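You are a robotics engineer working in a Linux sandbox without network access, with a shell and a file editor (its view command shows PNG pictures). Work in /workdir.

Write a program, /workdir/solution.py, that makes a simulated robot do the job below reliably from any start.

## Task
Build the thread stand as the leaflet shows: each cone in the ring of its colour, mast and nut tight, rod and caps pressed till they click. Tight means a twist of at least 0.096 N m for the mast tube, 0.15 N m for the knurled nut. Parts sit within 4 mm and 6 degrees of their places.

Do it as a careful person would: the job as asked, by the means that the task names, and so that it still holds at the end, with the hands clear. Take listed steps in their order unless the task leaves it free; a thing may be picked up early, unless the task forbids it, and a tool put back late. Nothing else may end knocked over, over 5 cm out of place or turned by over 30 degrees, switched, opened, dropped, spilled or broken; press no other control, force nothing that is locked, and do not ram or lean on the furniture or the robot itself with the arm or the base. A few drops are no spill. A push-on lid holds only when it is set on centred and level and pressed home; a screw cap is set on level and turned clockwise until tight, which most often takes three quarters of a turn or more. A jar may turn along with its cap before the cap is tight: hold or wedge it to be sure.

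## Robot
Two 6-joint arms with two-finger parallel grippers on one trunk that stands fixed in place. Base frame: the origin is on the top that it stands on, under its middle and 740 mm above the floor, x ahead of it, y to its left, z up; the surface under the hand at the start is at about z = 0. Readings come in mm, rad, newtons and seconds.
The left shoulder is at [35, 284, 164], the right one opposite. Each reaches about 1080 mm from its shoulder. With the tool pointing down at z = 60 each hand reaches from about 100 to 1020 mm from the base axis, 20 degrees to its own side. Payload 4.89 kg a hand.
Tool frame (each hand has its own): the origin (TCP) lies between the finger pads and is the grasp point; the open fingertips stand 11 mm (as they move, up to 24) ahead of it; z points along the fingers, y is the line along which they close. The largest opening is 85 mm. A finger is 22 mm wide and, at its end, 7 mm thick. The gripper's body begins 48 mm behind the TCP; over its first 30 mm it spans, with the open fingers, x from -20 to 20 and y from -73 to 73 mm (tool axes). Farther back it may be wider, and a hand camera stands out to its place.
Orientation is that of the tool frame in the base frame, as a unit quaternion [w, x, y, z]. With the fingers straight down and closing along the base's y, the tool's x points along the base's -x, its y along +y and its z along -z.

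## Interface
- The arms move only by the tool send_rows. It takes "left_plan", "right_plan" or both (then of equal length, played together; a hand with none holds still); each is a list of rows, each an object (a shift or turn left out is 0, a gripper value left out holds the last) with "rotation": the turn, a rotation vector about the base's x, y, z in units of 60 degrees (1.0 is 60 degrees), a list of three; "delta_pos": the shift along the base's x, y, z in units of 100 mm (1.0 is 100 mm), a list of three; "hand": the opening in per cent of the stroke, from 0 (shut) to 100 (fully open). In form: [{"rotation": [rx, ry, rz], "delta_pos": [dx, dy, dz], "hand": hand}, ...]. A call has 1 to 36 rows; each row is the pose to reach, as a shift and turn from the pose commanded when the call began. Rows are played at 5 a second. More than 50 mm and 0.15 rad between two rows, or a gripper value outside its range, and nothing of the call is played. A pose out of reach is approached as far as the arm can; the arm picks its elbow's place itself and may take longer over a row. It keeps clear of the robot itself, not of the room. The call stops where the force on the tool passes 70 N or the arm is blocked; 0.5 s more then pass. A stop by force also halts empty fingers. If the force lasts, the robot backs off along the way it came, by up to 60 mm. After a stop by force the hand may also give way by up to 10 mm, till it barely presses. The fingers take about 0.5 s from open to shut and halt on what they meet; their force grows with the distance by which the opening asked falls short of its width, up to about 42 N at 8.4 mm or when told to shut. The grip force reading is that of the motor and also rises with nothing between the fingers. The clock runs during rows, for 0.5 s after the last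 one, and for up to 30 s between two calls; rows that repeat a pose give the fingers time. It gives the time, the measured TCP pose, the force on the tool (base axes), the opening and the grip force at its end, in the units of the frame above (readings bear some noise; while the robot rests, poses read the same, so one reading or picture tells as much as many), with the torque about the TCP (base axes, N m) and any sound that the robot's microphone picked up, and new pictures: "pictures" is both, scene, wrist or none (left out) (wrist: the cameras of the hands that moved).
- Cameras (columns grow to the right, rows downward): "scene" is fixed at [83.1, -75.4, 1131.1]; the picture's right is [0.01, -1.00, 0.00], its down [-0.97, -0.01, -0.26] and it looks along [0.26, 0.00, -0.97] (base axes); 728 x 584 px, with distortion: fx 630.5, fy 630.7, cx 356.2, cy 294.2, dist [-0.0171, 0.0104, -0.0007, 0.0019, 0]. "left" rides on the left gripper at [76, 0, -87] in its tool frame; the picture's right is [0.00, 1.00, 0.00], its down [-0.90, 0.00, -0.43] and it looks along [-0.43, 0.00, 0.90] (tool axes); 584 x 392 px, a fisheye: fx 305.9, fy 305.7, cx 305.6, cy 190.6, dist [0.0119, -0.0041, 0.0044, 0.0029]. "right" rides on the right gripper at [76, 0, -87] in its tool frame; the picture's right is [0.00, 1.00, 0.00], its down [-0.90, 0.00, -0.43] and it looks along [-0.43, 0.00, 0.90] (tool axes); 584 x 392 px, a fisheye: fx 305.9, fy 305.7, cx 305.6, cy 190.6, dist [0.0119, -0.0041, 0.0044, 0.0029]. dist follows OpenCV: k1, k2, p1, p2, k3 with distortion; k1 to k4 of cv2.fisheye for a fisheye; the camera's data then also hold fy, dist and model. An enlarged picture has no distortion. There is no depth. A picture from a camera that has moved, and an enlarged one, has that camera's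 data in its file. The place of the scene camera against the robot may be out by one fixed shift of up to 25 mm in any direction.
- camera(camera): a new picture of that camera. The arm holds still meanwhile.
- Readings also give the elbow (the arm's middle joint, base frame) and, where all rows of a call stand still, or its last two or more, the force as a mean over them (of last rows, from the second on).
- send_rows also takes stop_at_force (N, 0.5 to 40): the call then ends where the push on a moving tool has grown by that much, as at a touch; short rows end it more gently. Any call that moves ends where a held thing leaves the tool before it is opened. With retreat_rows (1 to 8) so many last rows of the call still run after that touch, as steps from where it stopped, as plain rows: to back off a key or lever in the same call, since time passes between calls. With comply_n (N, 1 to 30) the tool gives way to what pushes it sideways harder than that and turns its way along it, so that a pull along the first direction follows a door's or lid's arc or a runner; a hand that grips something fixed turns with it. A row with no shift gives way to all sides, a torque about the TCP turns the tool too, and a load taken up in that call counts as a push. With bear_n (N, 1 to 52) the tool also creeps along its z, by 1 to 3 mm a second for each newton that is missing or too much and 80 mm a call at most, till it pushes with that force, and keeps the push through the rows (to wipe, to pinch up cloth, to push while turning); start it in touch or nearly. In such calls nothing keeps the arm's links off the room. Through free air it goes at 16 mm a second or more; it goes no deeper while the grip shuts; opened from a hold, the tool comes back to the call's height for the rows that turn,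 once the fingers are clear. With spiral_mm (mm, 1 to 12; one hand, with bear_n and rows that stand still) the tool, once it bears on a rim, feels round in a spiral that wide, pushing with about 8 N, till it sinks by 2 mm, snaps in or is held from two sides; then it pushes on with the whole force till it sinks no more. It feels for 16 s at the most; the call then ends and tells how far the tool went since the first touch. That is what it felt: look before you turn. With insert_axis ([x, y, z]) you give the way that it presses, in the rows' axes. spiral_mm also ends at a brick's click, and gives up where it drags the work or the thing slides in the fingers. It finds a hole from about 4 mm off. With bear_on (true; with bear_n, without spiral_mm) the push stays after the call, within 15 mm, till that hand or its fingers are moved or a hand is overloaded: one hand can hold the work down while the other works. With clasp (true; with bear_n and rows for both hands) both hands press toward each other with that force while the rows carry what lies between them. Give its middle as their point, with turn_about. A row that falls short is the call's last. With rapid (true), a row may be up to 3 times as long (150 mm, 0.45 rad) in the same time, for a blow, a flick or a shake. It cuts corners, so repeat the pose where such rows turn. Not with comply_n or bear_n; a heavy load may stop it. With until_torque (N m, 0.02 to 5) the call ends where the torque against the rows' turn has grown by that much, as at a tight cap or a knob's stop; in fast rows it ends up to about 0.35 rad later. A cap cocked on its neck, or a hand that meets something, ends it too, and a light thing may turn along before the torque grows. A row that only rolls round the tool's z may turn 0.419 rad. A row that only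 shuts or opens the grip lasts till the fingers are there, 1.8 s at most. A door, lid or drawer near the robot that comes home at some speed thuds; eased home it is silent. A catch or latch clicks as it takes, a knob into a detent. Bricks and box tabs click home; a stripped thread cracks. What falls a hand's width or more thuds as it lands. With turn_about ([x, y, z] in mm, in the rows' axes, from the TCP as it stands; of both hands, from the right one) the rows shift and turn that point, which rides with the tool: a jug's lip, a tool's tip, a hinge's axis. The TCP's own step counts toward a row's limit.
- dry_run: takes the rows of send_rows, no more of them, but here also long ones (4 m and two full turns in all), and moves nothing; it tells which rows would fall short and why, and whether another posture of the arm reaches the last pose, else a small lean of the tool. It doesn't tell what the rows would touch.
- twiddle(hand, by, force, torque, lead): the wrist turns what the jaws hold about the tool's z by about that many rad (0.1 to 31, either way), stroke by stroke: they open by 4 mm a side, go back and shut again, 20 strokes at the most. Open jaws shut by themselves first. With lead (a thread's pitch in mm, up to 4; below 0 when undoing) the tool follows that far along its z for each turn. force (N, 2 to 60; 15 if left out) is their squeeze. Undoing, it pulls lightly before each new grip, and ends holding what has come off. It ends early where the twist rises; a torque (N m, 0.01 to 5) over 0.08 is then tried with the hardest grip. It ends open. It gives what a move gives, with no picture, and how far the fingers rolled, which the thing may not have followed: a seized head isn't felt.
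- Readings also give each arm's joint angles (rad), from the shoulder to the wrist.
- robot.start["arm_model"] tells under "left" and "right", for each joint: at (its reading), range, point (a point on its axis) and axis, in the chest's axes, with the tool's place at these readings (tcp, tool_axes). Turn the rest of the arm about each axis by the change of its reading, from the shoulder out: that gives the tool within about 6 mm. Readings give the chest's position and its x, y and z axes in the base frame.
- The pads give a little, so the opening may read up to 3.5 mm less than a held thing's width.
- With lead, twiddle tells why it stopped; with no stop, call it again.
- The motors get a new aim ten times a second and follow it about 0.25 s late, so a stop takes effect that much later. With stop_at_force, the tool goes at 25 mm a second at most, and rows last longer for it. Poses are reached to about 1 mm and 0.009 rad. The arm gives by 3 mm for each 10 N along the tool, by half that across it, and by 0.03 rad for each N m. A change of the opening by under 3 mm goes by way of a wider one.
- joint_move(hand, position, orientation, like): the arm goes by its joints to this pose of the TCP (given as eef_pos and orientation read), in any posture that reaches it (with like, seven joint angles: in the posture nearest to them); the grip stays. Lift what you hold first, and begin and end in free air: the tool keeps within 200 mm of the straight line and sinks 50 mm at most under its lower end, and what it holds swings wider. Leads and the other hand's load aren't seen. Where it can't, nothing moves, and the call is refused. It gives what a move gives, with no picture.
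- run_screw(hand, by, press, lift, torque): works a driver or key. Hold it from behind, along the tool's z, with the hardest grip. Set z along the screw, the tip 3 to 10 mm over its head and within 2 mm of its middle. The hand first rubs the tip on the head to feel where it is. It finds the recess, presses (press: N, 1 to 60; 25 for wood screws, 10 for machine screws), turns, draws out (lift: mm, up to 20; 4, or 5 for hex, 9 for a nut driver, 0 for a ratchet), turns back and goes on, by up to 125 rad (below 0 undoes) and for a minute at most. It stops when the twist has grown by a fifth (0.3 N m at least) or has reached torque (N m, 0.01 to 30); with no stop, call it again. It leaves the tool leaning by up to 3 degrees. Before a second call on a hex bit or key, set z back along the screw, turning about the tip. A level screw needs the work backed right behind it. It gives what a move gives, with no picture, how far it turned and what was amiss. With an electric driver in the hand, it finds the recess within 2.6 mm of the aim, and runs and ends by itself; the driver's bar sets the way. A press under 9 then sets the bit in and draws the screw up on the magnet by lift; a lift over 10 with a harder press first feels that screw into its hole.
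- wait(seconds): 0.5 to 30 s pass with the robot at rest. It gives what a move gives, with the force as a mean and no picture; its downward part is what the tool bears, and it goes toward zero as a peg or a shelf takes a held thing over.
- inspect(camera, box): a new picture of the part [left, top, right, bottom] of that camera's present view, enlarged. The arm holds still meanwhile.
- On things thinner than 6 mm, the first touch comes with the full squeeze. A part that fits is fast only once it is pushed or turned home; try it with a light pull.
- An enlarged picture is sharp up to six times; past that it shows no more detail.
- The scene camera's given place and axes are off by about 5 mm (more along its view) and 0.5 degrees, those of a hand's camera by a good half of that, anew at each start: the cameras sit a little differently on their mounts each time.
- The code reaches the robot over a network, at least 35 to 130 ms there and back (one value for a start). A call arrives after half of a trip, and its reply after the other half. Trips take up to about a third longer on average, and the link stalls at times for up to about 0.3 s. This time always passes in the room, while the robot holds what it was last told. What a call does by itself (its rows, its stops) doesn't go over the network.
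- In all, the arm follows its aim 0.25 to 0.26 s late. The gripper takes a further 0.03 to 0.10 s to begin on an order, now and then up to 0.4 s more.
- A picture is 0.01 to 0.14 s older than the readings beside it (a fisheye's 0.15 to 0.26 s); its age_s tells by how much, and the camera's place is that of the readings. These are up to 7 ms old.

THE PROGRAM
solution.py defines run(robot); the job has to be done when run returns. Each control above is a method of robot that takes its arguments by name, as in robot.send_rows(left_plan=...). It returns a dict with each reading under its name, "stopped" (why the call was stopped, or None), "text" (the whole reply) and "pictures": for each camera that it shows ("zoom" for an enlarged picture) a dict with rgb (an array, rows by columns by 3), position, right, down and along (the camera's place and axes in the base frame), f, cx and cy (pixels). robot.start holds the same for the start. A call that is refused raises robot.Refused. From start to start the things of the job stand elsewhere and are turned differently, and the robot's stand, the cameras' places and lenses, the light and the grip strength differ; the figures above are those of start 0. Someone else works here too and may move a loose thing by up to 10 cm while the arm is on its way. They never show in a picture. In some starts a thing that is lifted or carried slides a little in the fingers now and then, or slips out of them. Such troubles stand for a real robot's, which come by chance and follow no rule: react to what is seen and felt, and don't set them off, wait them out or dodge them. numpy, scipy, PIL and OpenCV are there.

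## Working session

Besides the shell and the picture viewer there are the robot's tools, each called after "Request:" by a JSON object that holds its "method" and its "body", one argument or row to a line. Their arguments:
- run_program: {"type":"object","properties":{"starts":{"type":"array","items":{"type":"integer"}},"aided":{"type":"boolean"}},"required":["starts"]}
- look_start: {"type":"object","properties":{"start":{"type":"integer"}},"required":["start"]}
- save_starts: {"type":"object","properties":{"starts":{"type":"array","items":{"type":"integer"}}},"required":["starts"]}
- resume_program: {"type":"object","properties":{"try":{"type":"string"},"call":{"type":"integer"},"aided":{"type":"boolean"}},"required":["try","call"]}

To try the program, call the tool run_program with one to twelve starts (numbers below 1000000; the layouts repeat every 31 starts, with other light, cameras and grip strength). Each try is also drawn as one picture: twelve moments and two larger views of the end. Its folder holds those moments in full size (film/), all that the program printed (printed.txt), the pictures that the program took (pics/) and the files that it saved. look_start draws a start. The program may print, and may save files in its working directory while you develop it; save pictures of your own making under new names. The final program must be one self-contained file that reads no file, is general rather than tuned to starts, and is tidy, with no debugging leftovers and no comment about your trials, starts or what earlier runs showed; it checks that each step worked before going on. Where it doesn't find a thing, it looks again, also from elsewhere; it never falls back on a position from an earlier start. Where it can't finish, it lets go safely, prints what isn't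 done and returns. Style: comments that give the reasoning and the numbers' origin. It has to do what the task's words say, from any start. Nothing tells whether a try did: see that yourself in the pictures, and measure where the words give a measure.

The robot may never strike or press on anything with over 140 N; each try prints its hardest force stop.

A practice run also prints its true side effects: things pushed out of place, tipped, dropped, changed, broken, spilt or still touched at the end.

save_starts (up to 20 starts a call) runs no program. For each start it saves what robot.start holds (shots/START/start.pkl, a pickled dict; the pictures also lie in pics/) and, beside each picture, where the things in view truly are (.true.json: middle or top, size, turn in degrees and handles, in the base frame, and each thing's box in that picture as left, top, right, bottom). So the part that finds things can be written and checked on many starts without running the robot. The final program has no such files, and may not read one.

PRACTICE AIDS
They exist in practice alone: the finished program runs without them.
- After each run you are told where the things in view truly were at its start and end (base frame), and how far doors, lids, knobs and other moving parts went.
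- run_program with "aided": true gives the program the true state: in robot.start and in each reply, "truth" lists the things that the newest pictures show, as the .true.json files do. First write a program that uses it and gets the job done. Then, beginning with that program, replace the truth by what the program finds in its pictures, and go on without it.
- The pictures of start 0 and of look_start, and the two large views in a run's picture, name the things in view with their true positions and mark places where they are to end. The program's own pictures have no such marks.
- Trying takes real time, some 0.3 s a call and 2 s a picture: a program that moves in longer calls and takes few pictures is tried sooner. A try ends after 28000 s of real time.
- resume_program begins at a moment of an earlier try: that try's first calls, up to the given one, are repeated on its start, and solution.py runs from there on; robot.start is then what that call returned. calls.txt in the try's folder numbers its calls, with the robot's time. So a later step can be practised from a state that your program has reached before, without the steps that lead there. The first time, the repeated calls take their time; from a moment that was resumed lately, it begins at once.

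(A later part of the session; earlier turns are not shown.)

```bash
cd /workdir && ls && ls dev dev/p && wc -l dev/p/*.py
```

```text
dev
pics
runs
shots
solution.py
start0
v
dev:
cal.py
cal0_left.npy
cal0_right.npy
ds.py
fake.py
meas.py
mont.py
p
room.py
stats.py
stats2.py
survey_run.py
t1.py
t2.py
t3.py
t4.py
vx.py
x1.py
x2.py
x3.py
x4.py
x5.py
x6.py
x7.py
xlib.py

dev/p:
p0_head.py
p1_arm.py
p2a_shapes.py
p2b_bench.py
p3a_view.py
p3b_fit.py
p4_find.py
p5_hand.py
p6_cell.py
   98 dev/p/p0_head.py
  187 dev/p/p1_arm.py
  135 dev/p/p2a_shapes.py
   55 dev/p/p2b_bench.py
   79 dev/p/p3a_view.py
  133 dev/p/p3b_fit.py
  165 dev/p/p4_find.py
  163 dev/p/p5_hand.py
  153 dev/p/p6_cell.py
 1168 total
```

```bash
cd /workdir && cat dev/p/p0_head.py dev/p/p1_arm.py
```

```text
"""Build the thread stand in the leaflet's order.

Mast, four pads, four holders, four cones, four caps, rod, guide, nut.

The hand cameras are calibrated on the rings of the base and then survey the
table. Each part is found again from close by, gripped, measured in the fingers
and fed onto its pin with a light touch; depth, clicks, twist and a last picture
tell whether it sits. Lengths are in mm and angles in rad, in the base frame
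unless a comment says otherwise.
"""
import itertools
from collections import namedtuple

import cv2
import numpy as np
from scipy import ndimage
from scipy.spatial import ConvexHull
from scipy.spatial.transform import Rotation


class Trouble(Exception):
    """A step did not work; the caller may try again in another way."""


# --------------------------------------------------------------------- geometry

UP = np.array([0.0, 0.0, 1.0])
FINGERS_DOWN = np.diag([-1.0, 1.0, -1.0])


def norm(v):
    return np.sqrt(np.einsum('...i,...i', v, v))


def unit(v):
    v = np.asarray(v, float)
    return v / np.maximum(norm(v), 1e-12)[..., None]


def rotation(vector):
    return Rotation.from_rotvec(vector).as_matrix()


def turn_of(matrix):
    return Rotation.from_matrix(matrix).as_rotvec()


def about(axis, angle):
    """Rotation(s) about x, y or z (axis 0, 1 or 2)."""
    return rotation(np.multiply.outer(angle, np.eye(3)[axis]))


def angle_between(a, b):
    return np.arctan2(norm(np.cross(a, b)), np.einsum('...i,...i', a, b))


def swing(a, b):
    """The shortest rotation that takes direction a to direction b."""
    axis = np.cross(a, b)
    if norm(axis) < 1e-9:
        axis = np.cross(a, np.eye(3)[np.argmin(np.abs(a))])
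    return rotation(unit(axis) * angle_between(a, b))


def wrap(angle, period=2 * np.pi):
    return (angle + period / 2) % period - period / 2


def frame(position=(0, 0, 0), axes=np.eye(3)):
    """4 x 4 pose(s) from position(s) and axes."""
    position, axes = np.asarray(position, float), np.asarray(axes)
    pose = np.zeros(np.broadcast_shapes(position.shape[:-1], axes.shape[:-2]) + (4, 4))
    pose[..., :3, :3], pose[..., :3, 3], pose[..., 3, 3] = axes, position, 1
    return pose


def shifted(pose, shift):
    return frame(pose[..., :3, 3] + shift, pose[..., :3, :3])


def carry(pose, points):
    """Points given in a pose's own frame, in the frame that the pose is given in."""
    return points @ np.swapaxes(pose[..., :3, :3], -1, -2) + pose[..., None, :3, 3]


def blend(a, b, fractions):
    """Poses on the straight way from a to b."""
    fractions = np.asarray(fractions, float)[:, None]
    turn = turn_of(b[:3, :3] @ a[:3, :3].T)
    return frame(a[:3, 3] + fractions * (b[:3, 3] - a[:3, 3]), rotation(fractions * turn) @ a[:3, :3])


def circle(count):
    """Unit vectors evenly round the z axis."""
    angles = np.arange(count) * 2 * np.pi / count
    return np.stack([np.cos(angles), np.sin(angles), 0 * angles], -1)


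# ------------------------------------------------------------ arms and clearance

# Link lengths as robot.start["arm_model"] gives them. The right arm is the
# left one mirrored in y; "side" is +1 for the left and -1 for the right.
SHOULDER = np.array([60.0, 420.0, 164.0])
UPPER_ARM, FOREARM, WRIST_ASIDE, WRIST_OUT, WRIST_TO_TCP = 425.0, 392.0, 134.0, 100.0, 242.0
# The joints' ranges less a margin. The elbow is kept bent and the fifth joint
# within 70 degrees of its middle, away from the singular postures.
JOINT_LOW = np.array([-2.85, -1.5, 0.35, -0.4, 0.35, -2.95])
JOINT_HIGH = np.array([2.85, 1.8, 2.82, 3.5, 2.8, 2.95])
PALM = 48.0  # the gripper's body begins this far behind the TCP
WIDEST = 85.0


def joints_for(side, poses):
    """Joint angles (elbow up) for tool poses, and which poses are within reach."""
    mirror = np.array([1.0, side, 1.0])
    axes = poses[:, :3, :3] * np.outer(mirror, mirror)
    wrist = poses[:, :3, 3] * mirror - WRIST_TO_TCP * axes[:, :, 2] - SHOULDER
    out = np.sqrt(np.maximum(norm(wrist[:, :2]) ** 2 - WRIST_ASIDE ** 2, 0))
    heading = wrap(np.arctan2(wrist[:, 1], wrist[:, 0]) + np.arctan2(WRIST_ASIDE, out))
    rest = about(2, -heading) @ axes @ FINGERS_DOWN
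    pitch = np.arctan2(rest[:, 0, 2], rest[:, 2, 2])
    reach, height = out - WRIST_OUT * np.cos(pitch), wrist[:, 2] + WRIST_OUT * np.sin(pitch)
    bend = (reach ** 2 + height ** 2 - UPPER_ARM ** 2 - FOREARM ** 2) / (2 * UPPER_ARM * FOREARM)
    elbow = np.arccos(np.clip(bend, -1, 1))
    lift = np.arctan2(reach, height) - np.arctan2(FOREARM * np.sin(elbow),
                                                  UPPER_ARM + FOREARM * np.cos(elbow))
    joints = np.stack([-heading, lift, elbow, lift + elbow - pitch,
                       np.arccos(np.clip(rest[:, 1, 2], -1, 1)),
                       np.arctan2(rest[:, 1, 0], rest[:, 1, 1])], -1)
    return joints, (out > 80) & ((joints > JOINT_LOW) & (joints < JOINT_HIGH)).all(1)


def arm_links(side, joints):
    """Tool poses for joint angles, and the links as {name: (end, end, radius)}."""
    heading, lift, elbow, wrist1, wrist2, wrist3 = joints.T
    mirror = np.array([1.0, side, 1.0])
    plane, pitch = about(2, -heading), about(1, lift + elbow - wrist1)
    axes = pitch @ about(0, wrist2 - np.pi / 2) @ about(2, wrist3) @ FINGERS_DOWN
    knee = UPPER_ARM * about(1, lift)[:, :, 2]
    cuff = knee + FOREARM * about(1, lift + elbow)[:, :, 2]
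    wrist, along = cuff + WRIST_OUT * pitch[:, :, 0], axes[:, :, 2]

    def at(point, aside):
        return (np.einsum('nij,nj->ni', plane, point - [0, aside, 0]) + SHOULDER) * mirror

    # Housings and their radii were measured in pictures of the arms.
    links = {'shoulder': (at(0 * knee, 0), at(0 * knee, 155), 61),
             'upper arm': (at(0 * knee, 138), at(knee, 138), 52),
             'elbow': (at(knee, 150), at(knee, 20), 60),
             'forearm': (at(knee, 7), at(cuff, 7), 40),
             'wrist 1': (at(cuff, -13), at(cuff, WRIST_ASIDE), 41),
             'wrist 2': (at(cuff - 20 * pitch[:, :, 0], WRIST_ASIDE), at(wrist, WRIST_ASIDE), 41),
             'wrist 3': (at(wrist - 20 * along, WRIST_ASIDE), at(wrist + 100 * along, WRIST_ASIDE), 41)}
    poses = frame(at(wrist + WRIST_TO_TCP * along, WRIST_ASIDE), plane @ axes * np.outer(mirror, mirror))
    return poses, links


def link_balls(links, names=None):
    """Centres (poses x balls x 3) and radii of balls that fill the named links."""
    centres, radii = [], []
    for name in names or links:
        a, b, radius = links[name]
        steps = np.linspace(0, 1, int(norm(b[0] - a[0]) / radius * 1.3) + 2)
        centres.append(a[:, None] + steps[:, None] * (b - a)[:, None])
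        radii += [radius] * len(steps)
    return np.concatenate(centres, 1), np.array(radii, float)


def fingertip(opening):
    """How far the tips stand ahead of the TCP: 11 mm open, 24 shut, on a 57 mm link."""
    return np.sqrt(57.15 ** 2 - (opening / 2 - 5.3) ** 2) - 32.4


def hand_balls(opening):
    """Rows of x, y, z, radius (tool frame): balls that fill the gripper and its camera."""
    half, tip = opening / 2, fingertip(opening)
    finger = [(x, half + 3.5, tip - back, 3.5)
              for x in (-7.5, -2.5, 2.5, 7.5) for back in (3.5, 9, 14.5, 20, 27, 34)]
    finger += [(x, half + y, tip, 0) for x in (-11, 11) for y in (0, 7)]
    finger += [(x, half + y, tip - back, radius) for x in (-4, 4)
               for y, back, radius in ((7, 22, 7), (8, 31, 8), (10, 41, 10))]
    knuckle, hinge = np.array([half + 23, tip - 53]), np.array([52 + half / 6, -64 - half / 1.9])
    inner, root = np.array([half + 8, tip - 46]), np.array([13, -70])
    for part in np.linspace(0, 1, 4):
        finger += [(x, *(knuckle + part * (hinge - knuckle)), 11) for x in (-9, 9)]
        finger += [(x, *(inner + part * (root - inner)), 9) for x in (-12, 12)]
    finger = np.array(finger, float)
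    body = [(x, y, -PALM - 12, 12) for x in (-9, 0, 9) for y in (-12, 0, 12)]
    body += [(0, -22, -88, 27), (0, 22, -88, 27), (0, 0, -102, 39), (0, 0, -122, 39)]
    camera = [(81, 0, -98, 23), (62, 0, -110, 11), (47, 0, -118, 11)]
    return np.concatenate([finger, finger * [1, -1, 1, 1], body, camera])


class Solid:
    """An obstacle: a box or cylinder, or a capsule if rounded."""

    def __init__(self, pose, half, cylinder=False, rounding=0.0):
        self.pose, self.half = pose, np.array(half, float)
        self.cylinder, self.rounding = cylinder, rounding

    @classmethod
    def box(cls, low, high):
        low, high = np.array(low, float), np.array(high, float)
        return cls(frame((low + high) / 2), (high - low) / 2)

    @classmethod
    def rod(cls, a, b, radius, rounded=False):
        a, b = np.array(a, float), np.array(b, float)
        rounding = radius if rounded else 0.0
        return cls(frame((a + b) / 2, swing(UP, unit(b - a))), (radius - rounding, norm(b - a) / 2),
                   True, rounding)

    def distance(self, points):
        local = np.abs((points - self.pose[:3, 3]) @ self.pose[:3, :3])
        if self.cylinder:
            local = np.stack([norm(local[..., :2]), local[..., 2]], -1)
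        over = local - self.half
        return norm(np.maximum(over, 0)) + np.minimum(over.max(-1), 0) - self.rounding


def gap(centres, radii, solids, enough=40.0):
    """For each set of balls, the least distance to the solids (at most `enough`)."""
    least = np.full(len(centres), enough)
    middles = centres.mean(1)
    spans = (norm(centres - middles[:, None]) + radii).max(1)
    for solid in solids:
        near = np.flatnonzero(solid.distance(middles) - spans < least)
        if len(near):
            least[near] = np.minimum(least[near], (solid.distance(centres[near]) - radii).min(1))
    return least


def link_gap(centres, radii, link):
    a, b, radius = link
    way, offset = (b - a)[:, None], centres - a[:, None]
    part = np.clip((offset * way).sum(-1) / (way * way).sum(-1), 0, 1)
    return (norm(offset - part[..., None] * way) - radii).min(1) - radius


def pedestal(side):
    x, y = SHOULDER[0], side * SHOULDER[1]
    return [Solid.rod((x, y, 0), (x, y, 45), 76), Solid.rod((x, y, 40), (x, y, 182), 62, rounded=True)]


def clearance(side, poses, opening, solids, load=None, floor=-np.inf):
    """Free space round arm, hand and load (balls in the tool frame); -inf out of reach.

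    The links are modelled more roughly than the hand, so 10 mm are held back for them.
    `floor` is a level that counts as solid for the hand and its load.
    """
    joints, reachable = joints_for(side, poses)
    result = np.full(len(poses), -np.inf)
    if not reachable.any():
        return result
    links = arm_links(side, joints[reachable])[1]
    balls = hand_balls(opening) if load is None else np.concatenate([hand_balls(opening), load])
    hand = carry(poses[reachable], balls[:, :3]), balls[:, 3]
    wrist = link_balls(links, ('wrist 1', 'wrist 2', 'wrist 3'))
    gaps = [gap(*hand, solids), gap(*link_balls(links), solids, 50.0) - 10,
            (hand[0][..., 2] - hand[1]).min(1) - floor,
            gap(*hand, pedestal(side), 50.0) - 6, gap(*wrist, pedestal(side), 50.0) - 10]
    gaps += [link_gap(*hand, links[name]) - 10 for name in ('shoulder', 'upper arm', 'forearm')]
    gaps += [link_gap(*wrist, links[name]) - 10 for name in ('shoulder', 'upper arm')]
    result[reachable] = np.min(gaps, 0)
    return result


def arm_balls(side, pose, opening):
    """Rows of x, y, z, radius for a whole arm, to tell what it hides from a camera."""
    centres, radii = link_balls(arm_links(side, joints_for(side, pose[None])[0])[1])
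    hand = hand_balls(opening)
    column = [(SHOULDER[0], side * SHOULDER[1], z, radius) for z, radius in ((10, 74), (60, 64), (110, 62))]
    return np.concatenate([np.c_[centres[0], radii], np.c_[carry(pose, hand[:, :3]), hand[:, 3]], column])


def behind(balls, eye, points):
    """Which points are hidden from the eye by one of the balls."""
    offsets = balls[:, :3] - eye
    ahead = norm(offsets) > balls[:, 3] + 5  # leaves out the camera's own housing
    offsets, radii = offsets[ahead], balls[ahead, 3]
    depths = unit(points - eye) @ offsets.T
    crossed = norm(offsets) ** 2 - depths ** 2 < (radii + 0.8) ** 2
    return (crossed & (depths > 0) & (depths < norm(points - eye)[..., None])).any(-1)
```

```bash
cd /workdir && cat dev/p/p2a_shapes.py dev/p/p2b_bench.py dev/p/p3a_view.py
```

```text
# ------------------------------------------------------------------- the things
# All sizes were measured in calibrated close-ups, to about 0.3 mm for the parts
# and 5 mm for the furniture. A part's own frame has z along its axis, from its foot.

Edges = namedtuple('Edges', 'points normals lengths outer paint')


def turned(profile):
    """Corners of a convex piece turned from a profile of (radius, height)."""
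    ring = circle(4 * int(4 + max(profile)[0] / 4))
    return np.concatenate([radius * ring + UP * height for radius, height in profile])


def all_round(corners, count):
    return [corners @ about(2, 2 * np.pi * k / count).T for k in range(count)]


class Shape:
    """What a thing looks like: convex pieces, and circles drawn on them, sampled along their edges.

    `painted` lists the pieces that have the thing's telling colour. `circles` holds
    (centre, radius, +1 facing up or -1 down, +1 if that colour is inside or -1 outside).
    """

    def __init__(self, pieces, circles, painted):
        self.planes, self.painted, rows = [], list(painted), []
        for index, corners in enumerate(pieces):
            hull = ConvexHull(corners)
            self.planes.append(np.unique(hull.equations.round(7), axis=0))
            for (face, corner), other in np.ndenumerate(hull.neighbors):
                normals = hull.equations[[face, other], :3]
                if face < other and normals[0] @ normals[1] < 0.9999:
                    a, b = corners[np.delete(hull.simplices[face], corner)]
                    count = int(norm(b - a) / 4) + 1
                    rows += [(*(a + (k + 0.5) / count * (b - a)), *((b - a) / count), *normals.ravel(), index, 0)
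                             for k in range(count)]
        for centre, radius, facing, paint in circles:
            ring = circle(int(16 + radius))
            rows += [(*(centre + radius * out), *np.cross(UP, out) * 2 * np.pi * radius / len(ring),
                      *UP * facing, *UP * facing, -1, paint) for out in ring]
        self.points, self.steps, self.face, self.other_face, rest = np.split(np.array(rows), (3, 6, 9, 12), 1)
        self.piece, self.paint = rest.astype(int).T
        self.sharp = ((self.face * self.other_face).sum(1) < 0.75) | (self.piece < 0)
        self.middle = (self.points.min(0) + self.points.max(0)) / 2 * UP

    def edges(self, view, pose):
        """The edges that the view should show of the thing at a pose.

        `normals` stand square to the edge and to the line of sight. `outer` marks
        the silhouette. `paint` is +1 where the colour ends along the normal, -1 where it begins.
        """
        sight = (view.eye - pose[:3, 3]) @ pose[:3, :3] - self.points
        front, other_front = (self.face * sight).sum(1) > 0, (self.other_face * sight).sum(1) > 0
        use = (front != other_front) | (front & self.sharp)
        rim, points, sight, piece = (front != other_front)[use], self.points[use], unit(sight[use]), self.piece[use]
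        shown, outer, on_paint = np.ones_like(rim), rim.copy(), np.zeros_like(rim)
        for index, planes in enumerate(self.planes):
            slopes = sight @ planes[:, :3].T
            cuts = -(points @ planes[:, :3].T + planes[:, 3] + 0.02) / np.where(slopes == 0, 1e-9, slopes)
            enter, leave = np.where(slopes < 0, cuts, -np.inf).max(1), np.where(slopes < 0, np.inf, cuts).min(1)
            crossed = (enter < leave) & (piece != index)
            shown &= ~(crossed & (leave > 0.1))
            outer &= ~crossed
            on_paint |= crossed & (index in self.painted)
        normals = unit(np.cross(self.steps[use], sight))
        normals *= np.where(rim & ((normals * (self.face + self.other_face)[use]).sum(1) < 0), -1, 1)[:, None]
        paint = rim * (np.isin(piece, self.painted).astype(int) - on_paint) + self.paint[use]
        return pick_edges(Edges(carry(pose, points), normals @ pose[:3, :3].T, norm(self.steps[use]), outer, paint),
                          shown)


def pick_edges(edges, which):
    return Edges(*(column[which] for column in edges))


class Kind(Shape):
    """A sort of part: turned sections (the first `coloured` of them in its colour), a bore, ribs or wire arms.

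    `fallen` lists the tilts, other than upright, at which it comes to rest.
    """

    def __init__(self, name, colour, sections, bore, fallen, coloured=9, ribs=(), arms=()):
        self.name, self.colour, self.bore, self.fallen = name, colour, bore, fallen
        self.height = max(height for section in sections for _, height in section)
        self.sections = list(sections)
        self.wires = [(a + UP * 8, b + UP * 8) for a, b in arms]
        self.period = np.pi / 4 if ribs else np.pi / 2 if arms else None
        pieces = [turned(section) for section in sections]
        circles = [(UP * self.height, bore, 1, 0), (UP * 0, bore, -1, 0)] if bore else []
        if ribs:
            pieces += all_round(np.array([(r, y, z) for r, z in ribs for y in (-1.1, 1.1)]
                                         + [(7, y, z) for _, z in (ribs[0], ribs[-1]) for y in (-1.1, 1.1)]), 8)
            self.sections.append(ribs)
        painted = range(len(pieces))[:coloured + 8 * bool(ribs)]
        for root, eye in self.wires:
            wire = turned([(1.2, 0), (1.2, norm(eye - root) - 5)]) @ swing(UP, unit(eye - root)).T + root
            pieces += [wire, turned([(5.6, -0.4), (5.6, 0.4)]) + eye]
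            circles += [(eye + UP * 0.4 * facing, 3.2, facing, 0) for facing in (1, -1)]
        super().__init__(pieces, circles, painted)
        self.radius = max(radius for section in self.sections for radius, _ in section)
        self.span = norm(self.points - self.middle).max()
        self.spot = UP * np.mean([height for section in sections[:coloured or 9] for _, height in section])

    def radius_at(self, heights):
        return np.max([np.interp(heights, *np.transpose(section)[::-1], left=0, right=0)
                       for section in self.sections], 0)

    def resting(self, place, tilt=0.0, heading=0.0):
        """Its pose with its middle over a place on a level surface."""
        axes = about(2, heading) @ about(1, tilt)
        return frame(place - axes @ self.middle * [1, 1, 0] - UP * (self.points @ axes[2]).min(), axes)


SPINDLES = 48.0 * np.array([[1, 1, 0], [-1, 1, 0], [-1, -1, 0], [1, -1, 0]])
BASE_TOP, RING_TOP, STUD_TOP, SPINDLE_TOP = 16.0, 16.4, 30.0, 142.0
RING_RADII = 31.0, 37.8
COLOURS = 'red', 'teal', 'yellow', 'purple'

MAST = Kind('mast', 'black', [[(9.2, 122), (9.2, 150)], [(7, 0), (7, 122)]], 4.2, [1.55], coloured=1)
PAD = Kind('pad', 'white', [[(27, 0), (28, 1), (28, 11), (27, 12)]], 3.8, [1.57])
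HOLDER = Kind('holder', 'black', [[(21, 0), (21, 3)], [(8, 3), (8, 38)]], 3.8, [1.75, 3.14],
              ribs=[(21, 3), (21, 11), (16.8, 34), (13, 38)])
CONES = {colour: Kind(colour + ' cone', colour, [[(25, 4), (28, 7), (21.5, 88), (17, 92)], [(28, 0), (28, 4)],
                                                  [(11.7, 92), (11.7, 100)]], 6.0, [1.65], coloured=1)
         for colour in COLOURS}
CAP = Kind('cap', 'white', [[(18, 0), (18, 3)], [(9, 3), (9, 17.2), (7.5, 18.7)]], 0.0, [2.13, 3.14])
ROD = Kind('rod', None, [[(4, 0), (4, 93)], [(7, 93), (7, 96)], [(3, 96), (3, 122)]], 0.0, [1.54], coloured=0)
GUIDE = Kind('guide', 'black', [[(12, 0), (13, 1), (13, 15), (12, 16)]], 3.6, [],
             arms=[(12.5 * unit(eye), eye) for eye in SPINDLES])
NUT = Kind('nut', 'yellow', [[(14, 0), (14, 16)]], 3.3, [1.57])
BASE = Shape([turned([(3, BASE_TOP), (3, SPINDLE_TOP - 1)]) + place for place in SPINDLES],
             [(place + UP * RING_TOP, radius, 1, paint)
              for place in SPINDLES for radius, paint in zip(RING_RADII, (-1, 1))], [])


TRAY_TOP = 8.0


class Bench:
    """The table with its trays, blocks, leaflet and walls, placed by the point between the trays."""

    TRAY_HALF, TRAY_ASIDE = 144.0, 290.0
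    BLOCKS = {'mast': (100.0, -395.0), 'rod': (100.0, -325.0)}
    BLOCK_RADIUS, BLOCK_TOP = 20.0, 38.0

    def __init__(self, middle):
        self.middle = np.array([*middle, 0.0])

    @staticmethod
    def _fixed():
        """The table top and the camera pole between the arms."""
        return [Solid.box((-2000, -2000, -500), (2000, 2000, 0)), Solid.rod((-25, 0, 0), (-25, 0, 80), 58),
                Solid.box((-140, -35, 70), (62, 35, 116)), Solid.rod((-35, 0, 110), (-420, 0, 1150), 30)]

    @classmethod
    def unseen(cls):
        """While the bench is not found, the leaflet may stand anywhere along the back wall."""
        return cls._fixed() + [Solid.box((745, -2000, 0), (1200, 2000, 2000)),
                               Solid.box((600, -2000, 0), (1200, 2000, 265))]

    def _box(self, low, high):
        return Solid.box(self.middle + low, self.middle + high)

    def trays(self):
        return [self._box((-self.TRAY_HALF, y - self.TRAY_HALF, -50), (self.TRAY_HALF, y + self.TRAY_HALF, TRAY_TOP))
                for y in (self.TRAY_ASIDE, -self.TRAY_ASIDE)]

    def block(self, name):
        return self.middle + [*self.BLOCKS[name], TRAY_TOP]

    def solids(self):
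        blocks = [Solid.rod(self.block(name), self.block(name) + UP * (self.BLOCK_TOP - TRAY_TOP),
                            self.BLOCK_RADIUS + 1) for name in self.BLOCKS]
        leaflet = Solid(frame(self.middle + [252, 0, 125], about(1, 0.53)), (14, 216, 156))
        walls = [self._box((378, -2000, 0), (900, 2000, 2000)), self._box((-2000, -1200, 0), (900, -725, 2000)),
                 self._box((0, 690, 0), (900, 1500, 450)), self._box((230, -216, 0), (372, 216, 110))]
        return self._fixed() + self.trays() + blocks + [leaflet] + walls

    def level(self, points):
        """Height of the surface under the points."""
        local = np.abs(points[..., :2] - self.middle[:2])
        return TRAY_TOP * (np.abs(local - [0, self.TRAY_ASIDE]) < self.TRAY_HALF).all(-1)

    def holds(self, points, margin=0.0):
        """Whether points are over the open table: not beyond its edges, not under the leaflet."""
        x, y = np.moveaxis(points[..., :2] - self.middle[:2], -1, 0)
        on_table = (x > -420 + margin) & (x < 372 - margin) & (y > -720 + margin) & (y < 670 - margin)
        return on_table & ((x < 168 - margin) | (np.abs(y) > 211 + margin))


# --------------------------------------------------------------------- pictures

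def level_grid(middle, half, cell, z):
    xs, ys = [centre + np.arange(-reach, reach + cell / 2, cell) for centre, reach in zip(middle, half)]
    return np.stack(np.broadcast_arrays(xs[:, None], ys, float(z)), -1)


class View:
    """One picture of a hand camera, with the camera's place and what the arms hide."""

    def __init__(self, picture, correction, balls):
        self.rgb = np.asarray(picture['rgb'], np.uint8)
        self.size = np.array(self.rgb.shape[1::-1])
        self.focal = np.array([picture['f'], picture.get('fy', picture['f'])], float)
        self.centre = np.array([picture['cx'], picture['cy']], float)
        self.fisheye = list(picture['dist']) if picture.get('model') == 'fisheye' else None
        axes = np.array([picture['right'], picture['down'], picture['along']], float).T
        self.given = frame(picture['position'], rotation(turn_of(axes)))
        self.balls = balls
        self.correct(correction)

    def correct(self, correction):
        """Apply the mount's error: a shift and a turn in the camera's own axes."""
        pose = self.given @ frame(correction[:3], rotation(correction[3:]))
        self.eye, self.axes = pose[:3, 3], pose[:3, :3]

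    def _bend(self, angle):
        return np.polyval(self.fisheye[::-1] + [1], angle ** 2)

    def project(self, points):
        local = (np.asarray(points, float) - self.eye) @ self.axes
        if self.fisheye is None:
            return self.centre + self.focal * local[..., :2] / np.maximum(local[..., 2:], 1)
        angle = np.arctan2(norm(local[..., :2]), local[..., 2])
        return self.centre + self.focal * unit(local[..., :2]) * (angle * self._bend(angle))[..., None]

    def rays(self, pixels):
        flat = (np.asarray(pixels, float) - self.centre) / self.focal
        if self.fisheye is not None:
            angle = norm(flat)
            for _ in range(3):
                angle = norm(flat) / self._bend(angle)
            flat = unit(flat) * np.tan(angle)[..., None]
        return unit(np.concatenate([flat, np.ones_like(flat[..., :1])], -1)) @ self.axes.T

    def on_level(self, pixels, z):
        """Where the pixels' rays meet the level z."""
        rays = self.rays(pixels)
        return self.eye + rays * (z - self.eye[2]) / np.minimum(rays[..., 2:], -1e-3)

    def scale(self, point):
        """Pixels per mm at a point."""
        return self.focal[0] / norm(point - self.eye)

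    def sees(self, points, border=3):
        pixels = self.project(points)
        inside = ((pixels > border) & (pixels < self.size - 1 - border)).all(-1)
        inside[inside] = ~behind(self.balls, self.eye, points[inside])
        return inside

    def sample(self, pixels):
        """Colours between the pixels."""
        pixels = np.clip(pixels, 0, self.size - 1.001)
        x, y = np.moveaxis(pixels.astype(int), -1, 0)
        across, down = np.moveaxis(pixels % 1, -1, 0)[..., None].astype(np.float32)
        upper, lower = [(1 - across) * self.rgb[row, x] + across * self.rgb[row, x + 1] for row in (y, y + 1)]
        return (1 - down) * upper + down * lower

    def colours(self, points):
        return self.sample(self.project(points))

    def plan(self, middle, half, cell, z):
        """The level z as a map, rows along x and columns along y: its points, their colours, which are in sight."""
        grid = level_grid(middle, half, cell, z)
        every = max(1, int(8 / cell))
        seen = cv2.resize(self.sees(grid[::every, ::every]).astype(np.float32), grid.shape[1::-1])
        return grid, self.colours(grid), seen > 0.99
```

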